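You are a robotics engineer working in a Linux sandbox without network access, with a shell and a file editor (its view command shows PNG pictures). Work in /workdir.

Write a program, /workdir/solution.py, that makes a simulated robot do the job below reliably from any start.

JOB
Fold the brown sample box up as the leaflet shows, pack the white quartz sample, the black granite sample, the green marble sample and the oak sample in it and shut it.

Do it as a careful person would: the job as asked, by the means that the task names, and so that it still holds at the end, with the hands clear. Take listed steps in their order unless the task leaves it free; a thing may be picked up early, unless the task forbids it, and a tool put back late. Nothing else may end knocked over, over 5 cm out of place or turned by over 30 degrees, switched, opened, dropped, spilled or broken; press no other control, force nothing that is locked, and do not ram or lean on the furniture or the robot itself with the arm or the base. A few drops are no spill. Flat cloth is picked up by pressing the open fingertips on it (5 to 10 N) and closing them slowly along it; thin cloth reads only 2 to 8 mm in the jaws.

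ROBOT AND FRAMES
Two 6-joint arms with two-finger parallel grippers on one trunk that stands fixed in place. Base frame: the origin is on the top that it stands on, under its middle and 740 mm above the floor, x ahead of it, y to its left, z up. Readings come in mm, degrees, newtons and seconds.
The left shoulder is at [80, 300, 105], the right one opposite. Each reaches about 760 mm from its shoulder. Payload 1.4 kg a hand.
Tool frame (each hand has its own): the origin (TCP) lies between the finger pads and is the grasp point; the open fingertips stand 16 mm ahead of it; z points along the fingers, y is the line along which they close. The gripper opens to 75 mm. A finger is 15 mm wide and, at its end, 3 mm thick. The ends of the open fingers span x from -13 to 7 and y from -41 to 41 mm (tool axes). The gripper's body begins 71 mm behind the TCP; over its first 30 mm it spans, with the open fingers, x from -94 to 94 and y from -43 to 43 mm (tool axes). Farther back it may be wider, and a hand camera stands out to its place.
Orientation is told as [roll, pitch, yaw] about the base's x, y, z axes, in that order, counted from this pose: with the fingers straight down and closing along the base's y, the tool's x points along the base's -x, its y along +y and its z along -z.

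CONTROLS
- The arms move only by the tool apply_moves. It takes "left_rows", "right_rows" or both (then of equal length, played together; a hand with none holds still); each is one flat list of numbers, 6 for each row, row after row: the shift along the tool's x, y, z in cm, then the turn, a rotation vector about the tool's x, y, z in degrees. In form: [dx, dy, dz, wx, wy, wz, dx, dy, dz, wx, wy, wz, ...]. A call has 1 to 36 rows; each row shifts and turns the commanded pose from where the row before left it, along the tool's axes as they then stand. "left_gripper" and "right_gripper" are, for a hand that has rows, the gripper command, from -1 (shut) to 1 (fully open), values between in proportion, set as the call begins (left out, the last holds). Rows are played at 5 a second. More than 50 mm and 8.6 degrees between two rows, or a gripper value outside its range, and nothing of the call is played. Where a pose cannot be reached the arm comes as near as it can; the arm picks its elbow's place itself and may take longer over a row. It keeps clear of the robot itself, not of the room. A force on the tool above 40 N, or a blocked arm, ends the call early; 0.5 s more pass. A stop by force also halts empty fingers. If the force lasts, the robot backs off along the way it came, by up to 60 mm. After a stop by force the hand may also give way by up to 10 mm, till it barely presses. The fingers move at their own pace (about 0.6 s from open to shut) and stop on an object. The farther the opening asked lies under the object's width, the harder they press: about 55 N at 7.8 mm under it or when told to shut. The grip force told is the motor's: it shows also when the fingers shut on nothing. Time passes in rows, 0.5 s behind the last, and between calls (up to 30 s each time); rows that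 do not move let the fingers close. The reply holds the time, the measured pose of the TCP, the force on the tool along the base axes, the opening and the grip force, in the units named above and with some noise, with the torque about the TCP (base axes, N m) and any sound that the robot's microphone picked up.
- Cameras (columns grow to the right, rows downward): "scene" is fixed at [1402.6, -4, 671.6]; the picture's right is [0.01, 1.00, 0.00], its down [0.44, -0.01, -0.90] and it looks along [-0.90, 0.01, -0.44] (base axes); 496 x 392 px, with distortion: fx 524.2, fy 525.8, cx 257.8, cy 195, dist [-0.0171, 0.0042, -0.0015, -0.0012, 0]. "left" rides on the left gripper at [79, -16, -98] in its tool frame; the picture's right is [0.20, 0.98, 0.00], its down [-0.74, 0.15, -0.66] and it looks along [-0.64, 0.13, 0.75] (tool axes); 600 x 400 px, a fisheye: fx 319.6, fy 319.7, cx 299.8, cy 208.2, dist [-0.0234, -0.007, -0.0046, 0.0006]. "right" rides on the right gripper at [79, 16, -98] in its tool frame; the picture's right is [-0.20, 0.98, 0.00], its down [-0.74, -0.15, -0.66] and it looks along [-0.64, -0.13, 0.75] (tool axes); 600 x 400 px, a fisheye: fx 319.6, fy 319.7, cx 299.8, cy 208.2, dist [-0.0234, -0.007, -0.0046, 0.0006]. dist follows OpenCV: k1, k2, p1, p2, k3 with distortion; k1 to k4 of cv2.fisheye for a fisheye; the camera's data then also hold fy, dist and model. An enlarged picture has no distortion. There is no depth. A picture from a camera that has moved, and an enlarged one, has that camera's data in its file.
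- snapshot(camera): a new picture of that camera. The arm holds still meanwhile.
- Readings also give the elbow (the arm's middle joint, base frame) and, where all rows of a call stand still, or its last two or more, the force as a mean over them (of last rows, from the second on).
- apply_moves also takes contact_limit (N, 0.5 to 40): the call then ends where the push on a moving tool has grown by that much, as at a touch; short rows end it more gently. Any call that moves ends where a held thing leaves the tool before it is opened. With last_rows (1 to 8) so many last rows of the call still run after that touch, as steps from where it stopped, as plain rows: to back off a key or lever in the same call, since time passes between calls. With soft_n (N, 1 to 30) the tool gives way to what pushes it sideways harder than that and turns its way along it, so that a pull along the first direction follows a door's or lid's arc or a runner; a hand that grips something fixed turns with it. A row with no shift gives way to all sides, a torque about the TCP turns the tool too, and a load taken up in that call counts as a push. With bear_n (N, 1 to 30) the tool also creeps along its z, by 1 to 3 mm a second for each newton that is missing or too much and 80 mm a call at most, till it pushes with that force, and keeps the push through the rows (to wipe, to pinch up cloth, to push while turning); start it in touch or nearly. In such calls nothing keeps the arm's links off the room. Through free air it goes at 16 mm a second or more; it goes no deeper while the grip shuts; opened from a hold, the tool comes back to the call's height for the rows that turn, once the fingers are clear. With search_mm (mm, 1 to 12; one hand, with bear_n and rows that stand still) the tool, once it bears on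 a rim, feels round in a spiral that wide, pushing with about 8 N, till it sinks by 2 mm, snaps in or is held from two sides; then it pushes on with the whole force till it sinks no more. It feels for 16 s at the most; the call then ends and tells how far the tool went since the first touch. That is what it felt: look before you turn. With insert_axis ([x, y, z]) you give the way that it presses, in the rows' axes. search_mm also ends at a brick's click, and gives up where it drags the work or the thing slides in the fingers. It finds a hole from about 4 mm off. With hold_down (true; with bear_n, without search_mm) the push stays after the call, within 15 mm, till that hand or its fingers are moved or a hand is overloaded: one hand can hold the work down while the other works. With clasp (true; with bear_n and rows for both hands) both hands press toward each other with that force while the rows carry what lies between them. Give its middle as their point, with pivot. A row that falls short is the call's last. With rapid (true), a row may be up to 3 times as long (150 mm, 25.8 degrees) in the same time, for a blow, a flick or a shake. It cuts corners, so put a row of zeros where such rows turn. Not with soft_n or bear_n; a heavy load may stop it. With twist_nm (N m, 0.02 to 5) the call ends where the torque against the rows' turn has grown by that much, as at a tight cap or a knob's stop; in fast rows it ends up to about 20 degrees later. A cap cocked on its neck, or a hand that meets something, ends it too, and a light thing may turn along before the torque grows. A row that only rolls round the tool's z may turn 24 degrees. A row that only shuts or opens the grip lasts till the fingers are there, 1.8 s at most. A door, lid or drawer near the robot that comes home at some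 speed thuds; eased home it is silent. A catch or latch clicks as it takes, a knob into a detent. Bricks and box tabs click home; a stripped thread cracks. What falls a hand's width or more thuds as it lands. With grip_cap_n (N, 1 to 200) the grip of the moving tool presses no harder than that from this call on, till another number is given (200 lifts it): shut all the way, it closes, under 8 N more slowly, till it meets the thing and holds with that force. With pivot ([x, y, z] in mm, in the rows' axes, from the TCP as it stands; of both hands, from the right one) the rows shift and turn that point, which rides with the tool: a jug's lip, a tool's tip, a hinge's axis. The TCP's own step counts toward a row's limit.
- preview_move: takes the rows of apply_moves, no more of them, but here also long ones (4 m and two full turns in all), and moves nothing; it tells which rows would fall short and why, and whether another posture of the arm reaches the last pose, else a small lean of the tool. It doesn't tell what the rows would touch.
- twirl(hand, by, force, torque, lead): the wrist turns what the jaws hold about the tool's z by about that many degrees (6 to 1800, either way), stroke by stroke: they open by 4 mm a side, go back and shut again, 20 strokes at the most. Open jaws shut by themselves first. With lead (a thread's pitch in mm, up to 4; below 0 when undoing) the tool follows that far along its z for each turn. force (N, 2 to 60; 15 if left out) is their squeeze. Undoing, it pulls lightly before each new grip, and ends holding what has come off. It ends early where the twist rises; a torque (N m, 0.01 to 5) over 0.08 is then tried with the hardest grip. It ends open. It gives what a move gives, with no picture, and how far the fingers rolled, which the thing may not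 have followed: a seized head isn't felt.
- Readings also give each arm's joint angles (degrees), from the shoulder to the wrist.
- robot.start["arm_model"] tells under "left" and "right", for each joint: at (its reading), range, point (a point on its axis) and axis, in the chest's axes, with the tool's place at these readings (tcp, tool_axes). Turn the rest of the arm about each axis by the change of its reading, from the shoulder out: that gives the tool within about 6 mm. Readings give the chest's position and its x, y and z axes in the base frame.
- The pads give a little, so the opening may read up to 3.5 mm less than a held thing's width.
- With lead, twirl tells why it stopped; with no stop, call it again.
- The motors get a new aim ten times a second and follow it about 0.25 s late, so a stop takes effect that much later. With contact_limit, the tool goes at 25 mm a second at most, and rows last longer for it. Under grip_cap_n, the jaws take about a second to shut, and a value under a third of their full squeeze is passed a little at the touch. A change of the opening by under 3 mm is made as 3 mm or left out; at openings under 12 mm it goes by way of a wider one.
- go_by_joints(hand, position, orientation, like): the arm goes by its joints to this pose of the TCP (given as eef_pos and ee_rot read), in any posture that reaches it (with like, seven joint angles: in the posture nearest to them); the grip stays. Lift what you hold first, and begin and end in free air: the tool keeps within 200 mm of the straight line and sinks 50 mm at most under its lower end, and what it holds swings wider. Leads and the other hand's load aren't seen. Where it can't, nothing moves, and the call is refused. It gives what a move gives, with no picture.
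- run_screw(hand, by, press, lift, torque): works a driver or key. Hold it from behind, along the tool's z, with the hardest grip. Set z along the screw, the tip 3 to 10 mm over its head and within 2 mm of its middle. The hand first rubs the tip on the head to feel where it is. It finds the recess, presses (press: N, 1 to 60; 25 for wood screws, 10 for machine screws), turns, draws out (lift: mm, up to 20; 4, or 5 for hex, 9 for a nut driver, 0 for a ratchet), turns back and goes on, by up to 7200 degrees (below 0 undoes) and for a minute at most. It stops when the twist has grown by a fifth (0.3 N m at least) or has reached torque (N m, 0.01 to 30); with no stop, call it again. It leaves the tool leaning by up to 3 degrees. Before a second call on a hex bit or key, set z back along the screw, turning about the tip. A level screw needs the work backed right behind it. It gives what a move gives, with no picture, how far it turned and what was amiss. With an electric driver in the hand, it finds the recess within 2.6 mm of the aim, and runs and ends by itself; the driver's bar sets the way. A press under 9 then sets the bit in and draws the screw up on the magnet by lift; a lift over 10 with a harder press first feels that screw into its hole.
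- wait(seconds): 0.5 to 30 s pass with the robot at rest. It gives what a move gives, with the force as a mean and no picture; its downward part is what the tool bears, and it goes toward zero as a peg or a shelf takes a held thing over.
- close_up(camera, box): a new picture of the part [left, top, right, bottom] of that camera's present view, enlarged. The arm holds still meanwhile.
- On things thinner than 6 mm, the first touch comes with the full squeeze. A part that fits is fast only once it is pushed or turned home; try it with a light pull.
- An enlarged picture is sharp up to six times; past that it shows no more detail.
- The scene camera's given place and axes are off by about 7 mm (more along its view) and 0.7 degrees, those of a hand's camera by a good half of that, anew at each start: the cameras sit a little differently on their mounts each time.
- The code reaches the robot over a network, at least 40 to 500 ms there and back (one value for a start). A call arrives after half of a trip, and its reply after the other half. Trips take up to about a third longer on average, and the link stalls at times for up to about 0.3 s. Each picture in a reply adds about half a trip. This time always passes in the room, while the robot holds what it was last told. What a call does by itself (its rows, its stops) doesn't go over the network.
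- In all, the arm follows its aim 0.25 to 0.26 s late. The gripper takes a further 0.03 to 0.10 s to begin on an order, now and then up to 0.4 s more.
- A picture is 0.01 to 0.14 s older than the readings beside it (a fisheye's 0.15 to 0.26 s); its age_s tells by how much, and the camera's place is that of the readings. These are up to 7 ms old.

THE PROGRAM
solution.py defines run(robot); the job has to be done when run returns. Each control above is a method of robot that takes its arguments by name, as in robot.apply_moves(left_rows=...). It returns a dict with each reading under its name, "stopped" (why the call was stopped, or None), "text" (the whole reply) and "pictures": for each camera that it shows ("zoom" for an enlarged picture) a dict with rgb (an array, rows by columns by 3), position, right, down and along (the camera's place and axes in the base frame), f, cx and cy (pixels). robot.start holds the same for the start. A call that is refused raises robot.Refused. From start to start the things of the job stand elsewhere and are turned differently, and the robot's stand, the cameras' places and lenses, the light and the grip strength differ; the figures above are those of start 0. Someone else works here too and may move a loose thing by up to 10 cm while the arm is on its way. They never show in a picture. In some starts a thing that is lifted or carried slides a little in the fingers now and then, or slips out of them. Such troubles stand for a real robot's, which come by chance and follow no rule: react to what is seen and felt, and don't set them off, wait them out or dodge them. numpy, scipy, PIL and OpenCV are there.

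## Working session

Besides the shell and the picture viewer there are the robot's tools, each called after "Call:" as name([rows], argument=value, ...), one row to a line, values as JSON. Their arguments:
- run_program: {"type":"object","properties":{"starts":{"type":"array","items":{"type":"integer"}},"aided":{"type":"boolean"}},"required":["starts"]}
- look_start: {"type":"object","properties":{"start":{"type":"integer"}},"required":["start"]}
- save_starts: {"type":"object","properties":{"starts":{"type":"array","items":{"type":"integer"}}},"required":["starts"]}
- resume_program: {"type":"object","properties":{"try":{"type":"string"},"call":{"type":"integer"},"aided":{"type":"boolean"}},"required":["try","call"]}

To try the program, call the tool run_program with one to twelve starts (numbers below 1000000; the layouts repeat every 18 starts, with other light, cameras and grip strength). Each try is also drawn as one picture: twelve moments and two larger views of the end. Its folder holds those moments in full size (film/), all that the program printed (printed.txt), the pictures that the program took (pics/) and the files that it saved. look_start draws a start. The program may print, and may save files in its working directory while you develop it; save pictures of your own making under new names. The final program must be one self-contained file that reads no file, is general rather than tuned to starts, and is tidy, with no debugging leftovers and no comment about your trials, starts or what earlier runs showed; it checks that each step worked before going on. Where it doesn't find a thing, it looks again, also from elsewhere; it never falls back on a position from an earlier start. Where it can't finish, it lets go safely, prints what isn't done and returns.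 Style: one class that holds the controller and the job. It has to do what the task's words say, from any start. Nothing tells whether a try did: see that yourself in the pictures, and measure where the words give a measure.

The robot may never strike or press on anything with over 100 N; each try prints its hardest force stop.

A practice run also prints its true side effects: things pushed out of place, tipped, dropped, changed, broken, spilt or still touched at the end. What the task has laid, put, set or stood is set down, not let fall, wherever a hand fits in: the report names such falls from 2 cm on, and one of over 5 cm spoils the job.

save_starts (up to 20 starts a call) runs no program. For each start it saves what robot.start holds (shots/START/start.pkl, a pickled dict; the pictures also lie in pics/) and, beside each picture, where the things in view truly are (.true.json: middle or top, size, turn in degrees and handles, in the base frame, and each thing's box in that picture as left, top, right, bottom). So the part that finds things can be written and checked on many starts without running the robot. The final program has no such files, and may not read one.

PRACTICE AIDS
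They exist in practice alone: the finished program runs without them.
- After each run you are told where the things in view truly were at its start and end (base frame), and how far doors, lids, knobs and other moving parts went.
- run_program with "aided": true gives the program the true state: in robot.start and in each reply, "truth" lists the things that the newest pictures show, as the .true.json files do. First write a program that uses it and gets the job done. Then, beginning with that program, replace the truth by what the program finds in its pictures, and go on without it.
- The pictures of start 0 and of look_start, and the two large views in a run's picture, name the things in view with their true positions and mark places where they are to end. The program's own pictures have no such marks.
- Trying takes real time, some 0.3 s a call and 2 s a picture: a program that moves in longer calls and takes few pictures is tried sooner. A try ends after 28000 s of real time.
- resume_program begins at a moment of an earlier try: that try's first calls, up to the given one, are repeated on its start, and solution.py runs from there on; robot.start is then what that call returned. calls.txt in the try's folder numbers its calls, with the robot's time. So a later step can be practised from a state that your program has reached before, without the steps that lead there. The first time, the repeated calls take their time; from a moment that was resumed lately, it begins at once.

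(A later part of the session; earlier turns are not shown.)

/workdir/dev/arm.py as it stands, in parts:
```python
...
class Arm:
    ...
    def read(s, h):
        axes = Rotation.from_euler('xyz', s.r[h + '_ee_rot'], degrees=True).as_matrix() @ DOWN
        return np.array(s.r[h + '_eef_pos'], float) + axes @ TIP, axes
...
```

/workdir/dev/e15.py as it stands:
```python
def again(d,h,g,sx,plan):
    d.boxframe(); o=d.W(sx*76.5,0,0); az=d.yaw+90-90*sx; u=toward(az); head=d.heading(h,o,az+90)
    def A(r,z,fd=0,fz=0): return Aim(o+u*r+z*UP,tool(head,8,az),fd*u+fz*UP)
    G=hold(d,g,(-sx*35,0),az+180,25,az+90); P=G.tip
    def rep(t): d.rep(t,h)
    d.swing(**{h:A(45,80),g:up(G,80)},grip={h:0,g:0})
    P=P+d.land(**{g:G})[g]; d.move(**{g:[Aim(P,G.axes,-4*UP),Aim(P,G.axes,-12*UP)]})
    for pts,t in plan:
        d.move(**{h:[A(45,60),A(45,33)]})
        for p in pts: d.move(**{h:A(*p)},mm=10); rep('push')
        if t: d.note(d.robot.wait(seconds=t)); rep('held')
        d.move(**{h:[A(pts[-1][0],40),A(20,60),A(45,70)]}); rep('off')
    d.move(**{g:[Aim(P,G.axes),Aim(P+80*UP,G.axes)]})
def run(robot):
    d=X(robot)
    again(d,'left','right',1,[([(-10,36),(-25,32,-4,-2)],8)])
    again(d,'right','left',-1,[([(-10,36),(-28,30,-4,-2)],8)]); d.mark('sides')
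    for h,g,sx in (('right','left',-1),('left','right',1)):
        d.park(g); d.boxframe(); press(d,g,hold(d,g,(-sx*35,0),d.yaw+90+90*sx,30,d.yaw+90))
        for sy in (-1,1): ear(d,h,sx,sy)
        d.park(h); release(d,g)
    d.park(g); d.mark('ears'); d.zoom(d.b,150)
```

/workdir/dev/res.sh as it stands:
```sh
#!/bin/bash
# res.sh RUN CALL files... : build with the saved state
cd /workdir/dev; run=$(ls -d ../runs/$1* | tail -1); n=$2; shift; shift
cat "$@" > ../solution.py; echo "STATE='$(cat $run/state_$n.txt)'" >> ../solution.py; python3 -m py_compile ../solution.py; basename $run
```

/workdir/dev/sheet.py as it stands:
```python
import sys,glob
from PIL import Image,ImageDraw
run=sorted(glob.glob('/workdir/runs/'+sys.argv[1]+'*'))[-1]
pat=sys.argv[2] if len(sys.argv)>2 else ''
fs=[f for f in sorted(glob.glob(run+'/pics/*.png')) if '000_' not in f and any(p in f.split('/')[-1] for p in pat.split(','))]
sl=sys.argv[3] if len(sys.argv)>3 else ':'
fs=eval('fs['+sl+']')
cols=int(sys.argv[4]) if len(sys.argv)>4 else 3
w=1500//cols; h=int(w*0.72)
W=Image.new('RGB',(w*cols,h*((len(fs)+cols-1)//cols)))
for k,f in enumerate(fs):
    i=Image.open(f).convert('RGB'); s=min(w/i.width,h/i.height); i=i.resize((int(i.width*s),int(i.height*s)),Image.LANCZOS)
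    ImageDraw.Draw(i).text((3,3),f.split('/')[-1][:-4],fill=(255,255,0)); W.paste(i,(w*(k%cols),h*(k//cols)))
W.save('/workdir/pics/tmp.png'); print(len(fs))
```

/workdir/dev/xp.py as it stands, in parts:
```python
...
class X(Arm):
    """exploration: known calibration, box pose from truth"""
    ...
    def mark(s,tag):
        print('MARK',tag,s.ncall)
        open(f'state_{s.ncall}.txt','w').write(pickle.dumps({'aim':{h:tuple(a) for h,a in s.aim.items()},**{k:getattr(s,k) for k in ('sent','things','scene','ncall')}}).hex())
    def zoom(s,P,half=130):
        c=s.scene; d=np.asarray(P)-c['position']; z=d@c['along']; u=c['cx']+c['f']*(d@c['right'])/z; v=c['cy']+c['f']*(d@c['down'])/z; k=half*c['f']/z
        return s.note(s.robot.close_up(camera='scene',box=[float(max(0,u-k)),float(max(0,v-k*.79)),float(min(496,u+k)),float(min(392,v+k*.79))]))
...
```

Call:
resume_program(try="runs/031_start6", call=93, aided=true)

```text
start 6: the program ran to its end; ended at 235 s after 35 calls; force stops 0; side effects: sample box is still touched; picture: runs/032_start6/film.png
truly, at the start (base frame, mm): brown sample box middle [239.0, -90.0, 2.0], turned 73.0 degrees; white quartz sample middle [400.0, 159.0, 14.0], turned -176.0 degrees; brown sample box inside top [237.0, -89.0, 3.0], turned 73.0 degrees; black granite sample middle [308.0, 244.0, 14.0], turned -176.0 degrees; green marble sample middle [321.0, 148.0, 14.0], turned -168.0 degrees; oak sample middle [388.0, 254.0, 14.0], turned -175.0 degrees; blue sample tray middle [354.0, 201.0, 6.0], turned -172.0 degrees; brown sample box left front ear middle [307.0, -216.0, 2.0], turned to -0.0 degrees (shut 90.0, open 0.0); brown sample box inner wall middle [387.0, -135.0, 2.0], turned to -0.0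 degrees (shut 90.0, open 0.0); brown sample box wall top middle [361.0, -127.0, 2.0], turned to -0.0 degrees (shut 90.0, open 0.0); brown sample box front wall middle [335.0, -119.0, 2.0], turned to -0.0 degrees (shut 90.0, open 0.0); brown sample box left side middle [209.0, -186.0, 2.0], turned to -0.0 degrees (shut 90.0, open 0.0); brown sample box right front ear middle [366.0, -24.0, 2.0], turned to -0.0 degrees (shut 90.0, open 0.0); brown sample box right side middle [268.0, 6.0, 2.0], turned to -0.0 degrees (shut 90.0, open 0.0); brown sample box left back ear middle [114.0, -157.0, 2.0], turned to 0.0 degrees (shut 90.0, open 0.0); brown sample box right back ear middle [172.0, 35.0, 2.0], turned to 0.0 degrees (shut 90.0, open 0.0)
truly, at the end (base frame, mm): brown sample box middle [281.0, -46.0, 2.0], turned 73.0 degrees; white quartz sample middle [400.0, 159.0, 14.0], turned -176.0 degrees; brown sample box inside top [280.0, -45.0, 3.0], turned 73.0 degrees; black granite sample middle [308.0, 244.0, 14.0], turned -176.0 degrees; green marble sample middle [321.0, 148.0, 14.0], turned -168.0 degrees; oak sample middle [388.0, 254.0, 14.0], turned -175.0 degrees; brown sample box inner wall middle [372.0, -74.0, 69.0], turned to 13.6 degrees (shut 90.0, open 0.0); brown sample box right back ear middle [219.0, 33.0, 30.0], turned to 69.2 degrees (shut 90.0, open 0.0); brown sample box back wall middle [185.0, -16.0, 2.0], turned to 0.1 degrees (shut 90.0, open 0.0); brown sample box wall top middle [381.0, -77.0, 44.0], turned to 42.8 degrees (shut 90.0, open 0.0); brown sample box right side middle [306.0, 32.0, 25.0], turned to 77.9 degrees (shut 90.0, open 0.0); brown sample box left back ear middle [188.0, -75.0, 30.0], turned to 74.5 degrees (shut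 90.0, open 0.0); brown sample box left front ear middle [340.0, -119.0, 30.0], turned to 80.1 degrees (shut 90.0, open 0.0); brown sample box front wall middle [368.0, -73.0, 21.0], turned to 54.3 degrees (shut 90.0, open 0.0); brown sample box left side middle [257.0, -123.0, 25.0], turned to 79.5 degrees (shut 90.0, open 0.0); brown sample box right front ear middle [371.0, -18.0, 31.0], turned to 82.3 degrees (shut 90.0, open 0.0)
truly, parts that move: brown sample box left front ear turns from 90 (shut) to 0 (open) degrees: -0 at the start, -0.5 to 139.7 on the way, 80.1 at the end; brown sample box inner wall turns from 90 (shut) to 0 (open) degrees: -0 at the start, -0 to 29.7 on the way, 13.6 at the end; brown sample box wall top turns from 90 (shut) to 0 (open) degrees: -0 at the start, -0 to 58.8 on the way, 42.8 at the end; brown sample box front wall turns from 90 (shut) to 0 (open) degrees: -0 at the start, -0.1 to 97.6 on the way, 54.3 at the end; brown sample box left side turns from 90 (shut) to 0 (open) degrees: -0 at the start, -0 to 134.4 on the way, 79.5 at the end; brown sample box right front ear turns from 90 (shut) to 0 (open) degrees: -0 at the start, -0.3 to 151.3 on the way, 82.3 at the end; brown sample box right side turns from 90 (shut) to 0 (open) degrees: -0 at the start, -0 to 131.7 on the way, 77.9 at the end; brown sample box left back ear turns from 90 (shut) to 0 (open) degrees: 0 at the start, -0.5 to 142.5 on the way, 74.5 at the end
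RFE=82 RS=76 LBE=74 RBE=69 | 281 -46 2 73 0 pad 97.3 -4.4 op 40.6 F [-0.6  5.1 -1.9]
up15   204s LFE=71 IW=19 WT=12 FW=7 LS=76 RFE=82 RS=76 LBE=74 RBE=69 | 281 -46 2 73 0 pad 89.3 21.4 op 40.3 F [-0.8  5.2  0.4]
up30   205s LFE=71 IW=24 WT=16 FW=16 LS=76 RFE=82 RS=76 LBE=74 RBE=69 | 281 -46 2 73 0 pad 77.7 40.6 op 40.3 F [-0.8  4.   0.7]
up50   207s LFE=71 IW=23 WT=16 FW=35 LS=76 RFE=82 RS=76 LBE=74 RBE=69 | 281 -46 2 73 0 pad 58.5 63.0 op 40.3 F [-0.7  2.3  0.7]
up70   208s LFE=75 IW=21 WT=15 FW=53 LS=73 RFE=82 RS=76 LBE=74 RBE=69 | 281 -46 2 73 0 pad 34.6 74.2 op 40.3 F [-0.4  2.3 -0.2]
up100  210s LFE=95 IW=17 WT=11 FW=92 LS=73 RFE=95 RS=75 LBE=74 RBE=69 | 281 -46 2 73 0 pad -13.2 76.0 op 40.3 F [-0.4  1.8 -0.3]
free   212s LFE=74 IW=10 WT=5 FW=44 LS=73 RFE=82 RS=75 LBE=74 RBE=69 | 281 -46 2 73 0 pad 70.6 81.7 op 40.0 F [ 0.1  0.1 -0.3]
MARK frontup 112
LIMIT right [ 30.7  52.7  28.3  96.8  -0.3 -41.3]
roll   217s LFE=78 IW=12 WT=7 FW=60 LS=72 RFE=82 RS=75 LBE=74 RBE=69 | 281 -46 2 73 0 in 45.0 68.4 op 49.9 F [-0.3  1.  -0.8]
roll   220s LFE=88 IW=13 WT=7 FW=86 LS=72 RFE=88 RS=75 LBE=74 RBE=69 | 281 -46 2 73 0 in 1.0 77.1 op 49.9 F [-0.2  1.2  1.4]
roll   221s LFE=106 IW=17 WT=12 FW=95 LS=72 RFE=110 RS=74 LBE=74 RBE=69 | 281 -46 2 73 0 in -17.4 74.4 op 49.6 F [-0.4  2.3 -0.2]
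roll   222s LFE=115 IW=24 WT=30 FW=97 LS=72 RFE=121 RS=74 LBE=74 RBE=69 | 281 -46 2 73 0 in -29.4 64.9 op 49.9 F [-0.3  2.1 -3.3]
roll   224s LFE=121 IW=25 WT=39 FW=98 LS=73 RFE=124 RS=73 LBE=74 RBE=69 | 281 -46 2 73 0 in -31.6 58.8 op 49.9 F [-0.1  0.1 -8. ]
roll   225s LFE=122 IW=26 WT=41 FW=98 LS=74 RFE=124 RS=73 LBE=74 RBE=69 | 281 -46 1 73 0 in -31.1 56.9 op 49.9 F [  0.2  -1.3 -11.8]
back   226s LFE=123 IW=27 WT=46 FW=96 LS=77 RFE=124 RS=76 LBE=74 RBE=69 | 281 -46 1 73 0 in -30.0 54.5 op 33.8 F [  0.2  -1.6 -11.8]
down   227s LFE=123 IW=27 WT=47 FW=96 LS=77 RFE=125 RS=76 LBE=74 RBE=69 | 281 -46 1 73 0 in -30.1 53.7 op 33.8 F [  0.6  -2.3 -17.6]
down   228s LFE=123 IW=29 WT=50 FW=95 LS=79 RFE=125 RS=78 LBE=74 RBE=69 | 281 -46 1 73 0 in -29.1 52.3 op 24.2 F [  0.6  -3.2 -18.6]
pinch  230s LFE=124 IW=30 WT=53 FW=94 LS=81 RFE=126 RS=80 LBE=74 RBE=69 | 281 -46 1 73 0 in -27.4 50.8 op 8.7 F [  0.2  -4.6 -17. ]
pinch  232s LFE=121 IW=27 WT=59 FW=93 LS=83 RFE=124 RS=82 LBE=74 RBE=69 | 281 -46 2 73 0 in -23.5 49.7 op 3.4 F [  0.2  -4.4 -16.5]
off    235s LFE=80 IW=14 WT=43 FW=54 LS=80 RFE=82 RS=78 LBE=74 RBE=69 | 281 -46 2 73 0 in -18.8 90.4 op 29.4 F [-0.1 -0.2 -0.2]
MARK rolled 128
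```

```bash
cd /workdir; head -7 runs/032_start6/printed.txt | sed 's/LFE=7. //; s/LS=76.*RBE=69//'; python3 dev/sheet.py 032 zoom -4: 4
```

```text
LIMIT right [ 32.9  50.6  39.1  91.    3.1 -39.2]
edge   193s  | 282 -46 2 73 0 pad 99.3 -4.9 op 40.6 F [-0.2  7.3 -3.8]
load   194s  | 282 -46 2 73 0 pad 96.9 -5.6 op 41.2 F [-0.4 13.3 -5.7]
th20   196s IW=2 WT=3 FW=2  | 282 -46 2 73 0 pad 96.6 3.9 op 41.2 F [-0.6 13.9  1. ]
th45   198s IW=26 WT=16  | 281 -46 2 73 0 pad 85.8 27.0 op 41.2 F [-0.6 13.5 -4.9]
let    200s IW=9 WT=3  | 281 -46 2 73 0 pad 105.5 10.8 op 40.0 F [-0.1  0.3 -0.1]
load   202s IW=10 WT=3  | 281 -46 2 73 0 pad 97.3 -4.4 op 40.6 F [-0.6  5.1 -1.9]
4
```

View /workdir/pics/tmp.png

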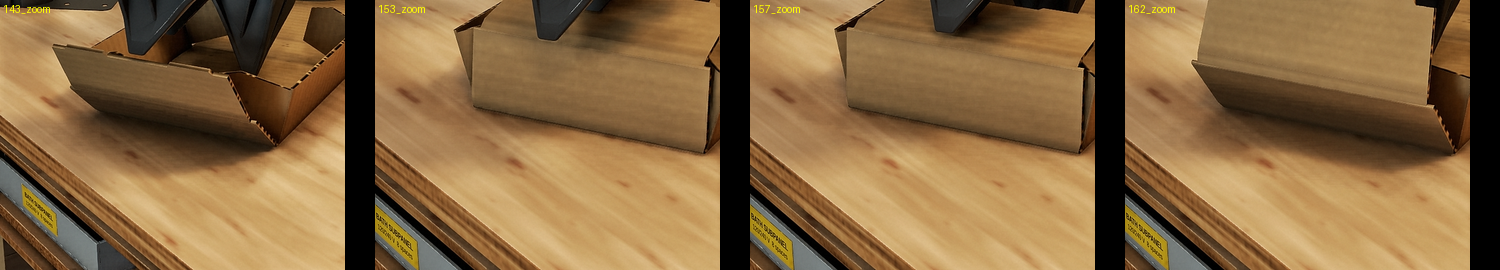

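```bash
cd /workdir/dev
python3 - <<'E'
s=open('e15.py').read()
open('p2.py','a').write(s[:s.index('def run')])
open('e15.py','w').write('''def run(robot):
    d=X(robot)
    again(d,'left','right',1,[([(-10,36),(-25,32,-4,-2),(-31,25,-4,-6),(-34,20,-5,-9),(-35,18,-6,-13)],8)])
    again(d,'right','left',-1,[([(-10,36),(-28,30,-4,-2),(-35,22,-4,-7),(-37,18,-5,-10)],8)]); d.mark('sides'); d.zoom(d.b,150)
''')
E
./res.sh 029 42 arm.py xp.py p2.py e15.py
```

```text
029_start6
```

Call:
resume_program(try="runs/029_start6", call=42, aided=true)

```text
start 6: the program ran to its end; ended at 117 s after 26 calls; force stops 0; side effects: none; picture: runs/033_start6/film.png
truly, at the start (base frame, mm): brown sample box middle [239.0, -90.0, 2.0], turned 73.0 degrees; white quartz sample middle [400.0, 159.0, 14.0], turned -176.0 degrees; brown sample box inside top [237.0, -89.0, 3.0], turned 73.0 degrees; black granite sample middle [308.0, 244.0, 14.0], turned -176.0 degrees; green marble sample middle [321.0, 148.0, 14.0], turned -168.0 degrees; oak sample middle [388.0, 254.0, 14.0], turned -175.0 degrees; blue sample tray middle [354.0, 201.0, 6.0], turned -172.0 degrees; brown sample box left front ear middle [307.0, -216.0, 2.0], turned to -0.0 degrees (shut 90.0, open 0.0); brown sample box inner wall middle [387.0, -135.0, 2.0], turned to -0.0 degrees (shut 90.0, open 0.0); brown sample box wall top middle [361.0, -127.0, 2.0], turned to -0.0 degrees (shut 90.0, open 0.0); brown sample box front wall middle [335.0, -119.0, 2.0], turned to -0.0 degrees (shut 90.0, open 0.0); brown sample box left side middle [209.0, -186.0, 2.0], turned to -0.0 degrees (shut 90.0, open 0.0); brown sample box right front ear middle [366.0, -24.0, 2.0], turned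 to -0.0 degrees (shut 90.0, open 0.0); brown sample box right side middle [268.0, 6.0, 2.0], turned to -0.0 degrees (shut 90.0, open 0.0); brown sample box left back ear middle [114.0, -157.0, 2.0], turned to 0.0 degrees (shut 90.0, open 0.0); brown sample box right back ear middle [172.0, 35.0, 2.0], turned to 0.0 degrees (shut 90.0, open 0.0)
truly, at the end (base frame, mm): brown sample box middle [283.0, -49.0, 2.0], turned 75.0 degrees; white quartz sample middle [400.0, 159.0, 14.0], turned -176.0 degrees; brown sample box inside top [281.0, -49.0, 3.0], turned 75.0 degrees; black granite sample middle [308.0, 244.0, 14.0], turned -176.0 degrees; green marble sample middle [321.0, 148.0, 14.0], turned -168.0 degrees; oak sample middle [388.0, 254.0, 14.0], turned -175.0 degrees; brown sample box left side middle [262.0, -124.0, 26.0], turned to 87.0 degrees (shut 90.0, open 0.0); brown sample box right side middle [304.0, 27.0, 26.0], turned to 84.8 degrees (shut 90.0, open 0.0); brown sample box left back ear middle [165.0, -104.0, 25.0], turned to -13.1 degrees (shut 90.0, open 0.0); brown sample box left front ear middle [359.0, -157.0, 25.0], turned to -13.1 degrees (shut 90.0, open 0.0); brown sample box right back ear middle [216.0, 67.0, 24.0], turned to -34.5 degrees (shut 90.0, open 0.0); brown sample box right front ear middle [402.0, 17.0, 24.0], turned to -34.5 degrees (shut 90.0, open 0.0); brown sample box back wall middle [186.0, -22.0, 2.0], turned to 0.1 degrees (shut 90.0, open 0.0); brown sample box front wall middle [380.0, -76.0, 2.0], turned to 0.0 degrees (shut 90.0, open 0.0); brown sample box wall top middle [407.0, -83.0, 2.0], turned to 0.2 degrees (shut 90.0, open 0.0); brown sample box inner wall middle [433.0, -90.0, 2.0], turned to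 -0.0 degrees (shut 90.0, open 0.0)
truly, parts that move: brown sample box left front ear turns from 90 (shut) to 0 (open) degrees: -0 at the start, -28.1 to 0.2 on the way, -13.1 at the end; brown sample box inner wall turns from 90 (shut) to 0 (open) degrees: -0 at the start, -0 to -0 on the way, -0 at the end; brown sample box wall top turns from 90 (shut) to 0 (open) degrees: -0 at the start, -0 to 0.2 on the way, 0.2 at the end; brown sample box front wall turns from 90 (shut) to 0 (open) degrees: -0 at the start, -0 to 0.6 on the way, 0 at the end; brown sample box left side turns from 90 (shut) to 0 (open) degrees: -0 at the start, -0 to 146.8 on the way, 87 at the end; brown sample box right front ear turns from 90 (shut) to 0 (open) degrees: -0 at the start, -69.4 to -0 on the way, -34.5 at the end; brown sample box right side turns from 90 (shut) to 0 (open) degrees: -0 at the start, -0 to 158.1 on the way, 84.8 at the end; brown sample box left back ear turns from 90 (shut) to 0 (open) degrees: 0 at the start, -28 to 0.3 on the way, -13.1 at the end
push   77s l 75.1,0.6,39.4 e8.6,0.6,3.4 F-1.9,0.2,-2.1 op0 | LS=60 RS=95 | 283 -49 2 75 0
push   78s l 51.8,1.0,30.8 e0.3,1.0,-1.2 F-4.0,-0.2,-1.5 op0 | LS=60 RS=131 | 283 -49 2 75 0
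push   79s l 48.7,1.4,27.1 e3.2,1.4,2.1 F-5.0,-0.1,-7.2 op0 | LS=60 RFE=-4 RS=137 RBE=-4 | 283 -49 2 75 0
push   80s l 46.2,1.5,24.9 e3.7,1.5,4.9 F-6.5,-0.1,-11.4 op0 | LS=60 RFE=-11 RS=140 RBE=-11 | 283 -49 2 75 0
push   81s l 44.1,1.6,21.8 e2.6,1.6,3.8 F-7.3,-0.1,-14.9 op0 | LS=60 RFE=-23 RS=145 RBE=-23 | 283 -49 1 75 0
held   89s l 40.0,1.6,15.2 e-1.5,1.6,-2.8 F-6.0,-0.2,-11.7 op0 | LS=60 RFE=-69 RS=158 RBE=-69 | 283 -50 2 75 0
off    92s l 120.2,-0.8,68.8 e-1.3,-0.8,-1.2 F0.1,0.0,0.7 op0 | LS=60 RFE=-34 RS=92 RBE=-35 | 283 -50 2 75 0
push   102s r -76.5,1.5,35.4 e-10.0,1.5,-0.6 F1.9,0.5,-1.1 op0 | LS=94 RFE=-34 RS=85 RBE=-35 | 283 -49 2 75 0
push   103s r -53.1,1.2,26.7 e-4.6,1.2,-3.3 F4.2,0.0,-0.4 op0 | LS=134 RFE=-34 RS=85 RBE=-35 | 283 -49 2 75 0
push   104s r -51.0,1.3,24.0 e-9.5,1.3,2.0 F6.2,0.4,-9.9 op0 | LFE=-8 LS=139 RFE=-34 RS=85 LBE=-8 RBE=-35 | 283 -49 2 75 0
push   105s r -49.1,1.5,21.0 e-9.6,1.5,3.0 F7.5,0.3,-13.6 op0 | LFE=-19 LS=144 RFE=-34 RS=85 LBE=-19 RBE=-35 | 283 -49 1 75 0
held   113s r -47.4,1.6,19.8 e-7.9,1.6,1.8 F7.0,0.2,-12.6 op0 | LFE=-28 LS=147 RFE=-34 RS=85 LBE=-28 RBE=-34 | 283 -49 2 75 0
off    115s r -122.9,-1.0,69.1 e-1.4,-1.0,-0.9 F0.0,0.2,0.4 op0 | LFE=-13 LS=87 RFE=-34 RS=85 LBE=-13 RBE=-34 | 283 -49 2 75 0
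MARK sides 67
```

```bash
cd /workdir; ls dev runs; cat dev/arm.py
```

```text
dev:
arm.py
arm_009_start1.pkl
arm_009_start11.pkl
blank.py
cal.py
dims.py
e1.py
e10.py
e11.py
e12.py
e13.py
e14.py
e15.py
e16.py
e2.py
e3.py
e4.py
e5.py
e6.py
e7.py
e8.py
e9.py
fing.py
kin.py
lib.py
mk.sh
mock.py
mosaic.py
p1.py
p2.py
p3.py
res.sh
sheet.py
t_arm.py
t_arm2.py
t_fit.py
t_k.py
t_map.py
t_tip.py
t_tip2.py
top.py
util.py
vis.py
xp.py

runs:
002_start14
003_start13
003_start2
004_start1
005_start6
006_start6
007_start14
008_start1
009_start1
009_start11
010_start6
011_start6
012_start6
013_start6
014_start6
015_start6
016_start6
017_start6
018_start6
019_start6
020_start6
021_start6
022_start6
023_start6
024_start6
025_start6
026_start6
027_start6
028_start6
029_start6
030_start6
031_start6
032_start6
033_start6
import numpy as np, cv2, json, pickle, time
from collections import namedtuple
from scipy.spatial.transform import Rotation
Ro=Rotation
np.set_printoptions(precision=1,suppress=True,linewidth=200)
HANDS = ('left', 'right')
UP = np.array([0., 0., 1.])
DOWN = np.diag([-1., 1., -1.])
SHOULDER_Y = {'left': 300., 'right': -300.}
LOW = np.array([-148., -88., 2., -88., -88., -118.])
HIGH = np.array([148., 118., 175., 88., 88., 118.])
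STIFFNESS = np.array([80., 80., 80., 10., 10., 10.])
TIP = np.array([-3., 0., 16.])
WRIST_TO_TIP = np.array([44., 0., 166.3]) + TIP
UPPER_ARM, FOREARM, FOREARM_BEND, WRIST_LINK = 264., 252.24, np.arctan2(60, 245), 74.
Aim = namedtuple('Aim', 'tip axes push twist', defaults=[np.zeros(3), np.zeros(3)])

def turn(axis, degrees):
    axis = np.asarray(axis, float)
    return cv2.Rodrigues(np.radians(degrees) * axis / np.linalg.norm(axis))[0]
def turn_of(axes):
    return np.degrees(Rotation.from_matrix(axes).as_rotvec())
def turn_by(vector):
    return cv2.Rodrigues(np.radians(np.asarray(vector, float)))[0]
def toward(azimuth):
    return np.array([np.cos(np.radians(azimuth)), np.sin(np.radians(azimuth)), 0.])
def tool(heading, lean=0., lean_to=0.):
    return turn(toward(lean_to + 90), lean) @ turn(UP, heading) @ DOWN
def cross(a, b):
    return np.array([a[1] * b[2] - a[2] * b[1], a[2] * b[0] - a[0] * b[2], a[0] * b[1] - a[1] * b[0]])
def chain(hand, joints):
    """Points on the six joint axes, these axes, the fingertips' middle and the tool's axes."""
    swing, q2, q3, q4, q5, q6 = np.radians(joints)
    out, side = toward(joints[0]), toward(joints[0] + 90)
    def along(angle):
        return np.sin(angle) * out + np.cos(angle) * UP
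    pitch = q2 + q3 + q4
    foot = np.array([60., SHOULDER_Y[hand], 105.])
    shoulder = foot + 20 * out
    elbow = shoulder + UPPER_ARM * along(q2)
    fore = elbow + FOREARM * along(q2 + q3 - FOREARM_BEND)
    wrist = fore + WRIST_LINK * along(pitch)
    z = np.cos(q5) * along(pitch) + np.sin(q5) * side
    x0 = along(pitch + np.pi / 2)
    x = np.cos(q6) * x0 + np.sin(q6) * cross(z, x0)
    axes = np.stack([x, cross(z, x), z], 1)
    return (np.array([foot, shoulder, elbow, fore, wrist, wrist]), np.array([UP, side, side, side, -x0, z]),
            wrist + axes @ WRIST_TO_TIP, axes)
def forward(hand, joints):
    return chain(hand, joints)[2:]
def inverse(hand, tip, axes):
    wrist = tip - axes @ WRIST_TO_TIP - [60, SHOULDER_Y[hand], 105]
    swing = np.degrees(np.arctan2(wrist[1], wrist[0]))
    out, side, z = toward(swing), toward(swing + 90), axes[:, 2]
    pitch = np.arctan2(z @ out, z[2]) % (2 * np.pi)
    far, high = wrist @ out - WRIST_LINK * np.sin(pitch) - 20, wrist[2] - WRIST_LINK * np.cos(pitch)
    cosine = (far ** 2 + high ** 2 - UPPER_ARM ** 2 - FOREARM ** 2) / (2 * UPPER_ARM * FOREARM)
    if abs(cosine) > 1:
        return None
    bend = np.arccos(cosine)
    q2 = np.arctan2(far, high) - np.arctan2(FOREARM * np.sin(bend), UPPER_ARM + FOREARM * np.cos(bend))
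    q3 = bend + FOREARM_BEND
    x0 = np.cos(pitch) * out - np.sin(pitch) * UP
    q6 = np.arctan2(cross(x0, axes[:, 0]) @ z, x0 @ axes[:, 0])
    return np.r_[swing, np.degrees([q2, q3, pitch - q2 - q3, np.arcsin(np.clip(z @ side, -1, 1)), q6])]
def levers(hand, joints):
    """Joint torques (N m) for each newton of push at the fingertips."""
    points, axes, tip, _ = chain(hand, joints)
    return np.cross(axes, tip - points) / 1000
def by_finger(point, axes, aside, push=np.zeros(3)):
    arm = axes[:, 1] * aside
    return Aim(point - arm, axes, push, cross(arm, push) / 1000)
def spare(joints):
    return -99. if joints is None else min((joints - LOW).min(), (HIGH - joints).min())

class Arm:
    def __init__(s, robot):
        s.robot = robot; s.ncall = -1; s.things = {}
        s.offset = {h: np.zeros(6) for h in HANDS}; s.mount = {h: np.zeros(3) for h in HANDS}
        s.note(robot.start)
        s.sent = {h: s.read(h) for h in HANDS}
        s.aim = {h: Aim(*s.pose(h)) for h in HANDS}
    def note(s, r):
        s.ncall += 1
        if 'left_eef_pos' in r: s.r = r
        t = r.get('truth')
        if t:
            for x in (t['things'] if isinstance(t, dict) else t): s.things[x['name'].replace('brown sample box', '').strip() or 'box'] = x
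        if r.get('stopped'): print('STOPPED', r['stopped'])
        return r
    def read(s, h):
        axes = Rotation.from_euler('xyz', s.r[h + '_ee_rot'], degrees=True).as_matrix() @ DOWN
        return np.array(s.r[h + '_eef_pos'], float) + axes @ TIP, axes
    def joints(s, h): return inverse(h, *s.read(h)) + s.offset[h]
    def pose(s, h): return forward(h, s.joints(h))
    def op(s, h): return s.r[h + '_opening']
    def sync(s):
        for h in HANDS:
            tip, axes = s.read(h); tip = tip + 10 * UP
            s.note(s.robot.go_by_joints(hand=h, position=(tip - axes @ TIP).tolist(), orientation=Rotation.from_matrix(axes @ DOWN).as_euler('xyz', degrees=True).tolist()))
            s.sent[h] = (tip, axes); s.aim[h] = Aim(*forward(h, inverse(h, tip, axes) + s.offset[h]))
    def command(s, h, aim):
        q = inverse(h, aim.tip, aim.axes)
        if q is None: raise RuntimeError(f'unreachable {h} {aim.tip}')
        q = q - s.offset[h] + np.degrees((levers(h, q) @ aim.push + chain(h, q)[1] @ aim.twist) / STIFFNESS)
        if spare(q) < -3: print('LIMIT', h, q)
        return forward(h, np.clip(q, LOW + 1, HIGH - 1))
    def felt(s, h):
        q = inverse(h, *s.read(h)); torque = STIFFNESS * np.radians(inverse(h, *s.sent[h]) - q); w = np.array([1, 1, 1, 4, 4, 4.])
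        return np.linalg.lstsq(levers(h, q) * w[:, None], torque * w, rcond=None)[0]
    def move(s, left=None, right=None, mm=30, deg=7, newton=4, grip=None, hold=0, **kw):
        ways = {h: w if isinstance(w, list) else [w] for h, w in zip(HANDS, (left, right)) if w is not None}
        rows = {h: [] for h in ways}
        for k in range(max(map(len, ways.values()))):
            legs = {h: (s.aim[h], w[min(k, len(w) - 1)]) for h, w in ways.items()}
            n = max(max(np.linalg.norm(b.tip - a.tip) / mm, np.linalg.norm(turn_of(a.axes.T @ b.axes)) / deg, np.linalg.norm(b.push - a.push) / newton) for a, b in legs.values())
            n = max(1, int(np.ceil(n - 1e-6)))
            for h, (a, b) in legs.items():
                w = turn_of(a.axes.T @ b.axes)
                rows[h] += [s.command(h, Aim(a.tip + t * (b.tip - a.tip), a.axes @ turn_by(t * w), a.push + t * (b.push - a.push), a.twist + t * (b.twist - a.twist))) for t in np.arange(1, n + 1) / n]
                s.aim[h] = b
        return s.play({h: r + r[-1:] * hold for h, r in rows.items()}, grip, **kw)
    def play(s, poses, grip=None, **kw):
        rows = {h: [] for h in poses}
        for step in zip(*poses.values()):
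            moves = {}
            for h, (tip, axes) in zip(poses, step):
                tip0, axes0 = s.sent[h]
                moves[h] = (tip - axes @ TIP - tip0 + axes0 @ TIP, turn_of(axes0.T @ axes), axes0); s.sent[h] = (tip, axes)
            n = 1 + int(max(max(np.linalg.norm(d) / 49, np.linalg.norm(w) / 8.5) for d, w, _ in moves.values()))
            for h, (d, w, axes0) in moves.items():
                rows[h] += [np.r_[(axes0 @ turn_by(w * k / n)).T @ d / n / 10, w / n] for k in range(n)]
        for a in range(0, len(rows[h]), 36):
            args = {h + '_rows': np.round(np.ravel(r[a:a + 36]), 4).tolist() for h, r in rows.items()}
            args.update({h + '_gripper': float(w / 37.5 - 1) for h, w in (grip or {}).items()})
            r = s.note(s.robot.apply_moves(**args, **kw))
            if 'short' in r['text']: print([l for l in r['text'].split('\n') if 'short' in l])
            if r['stopped']:
                for h in HANDS: s.sent[h] = s.read(h); s.aim[h] = Aim(*s.pose(h))
                break
        return r
    def swing(s, left=None, right=None, **kw):
        ends = {h: e for h, e in zip(HANDS, (left, right)) if e is not None}
        q = {h: (inverse(h, *s.aim[h][:2]), inverse(h, *e[:2])) for h, e in ends.items()}
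        n = 1 + int(max(max(abs(b - a).max() / 6, np.linalg.norm(ends[h].tip - s.aim[h].tip) / 40) for h, (a, b) in q.items()))
        return s.move(**{h: [Aim(s.aim[h].tip + t * (ends[h].tip - s.aim[h].tip), forward(h, a + t * (b - a))[1]) for t in np.arange(1, n + 1) / n] for h, (a, b) in q.items()}, mm=45, deg=8.4, **kw)
    def grip(s, h, w, **kw): return s.move(**{h: s.aim[h]}, grip={h: w}, hold=2, **kw)
```

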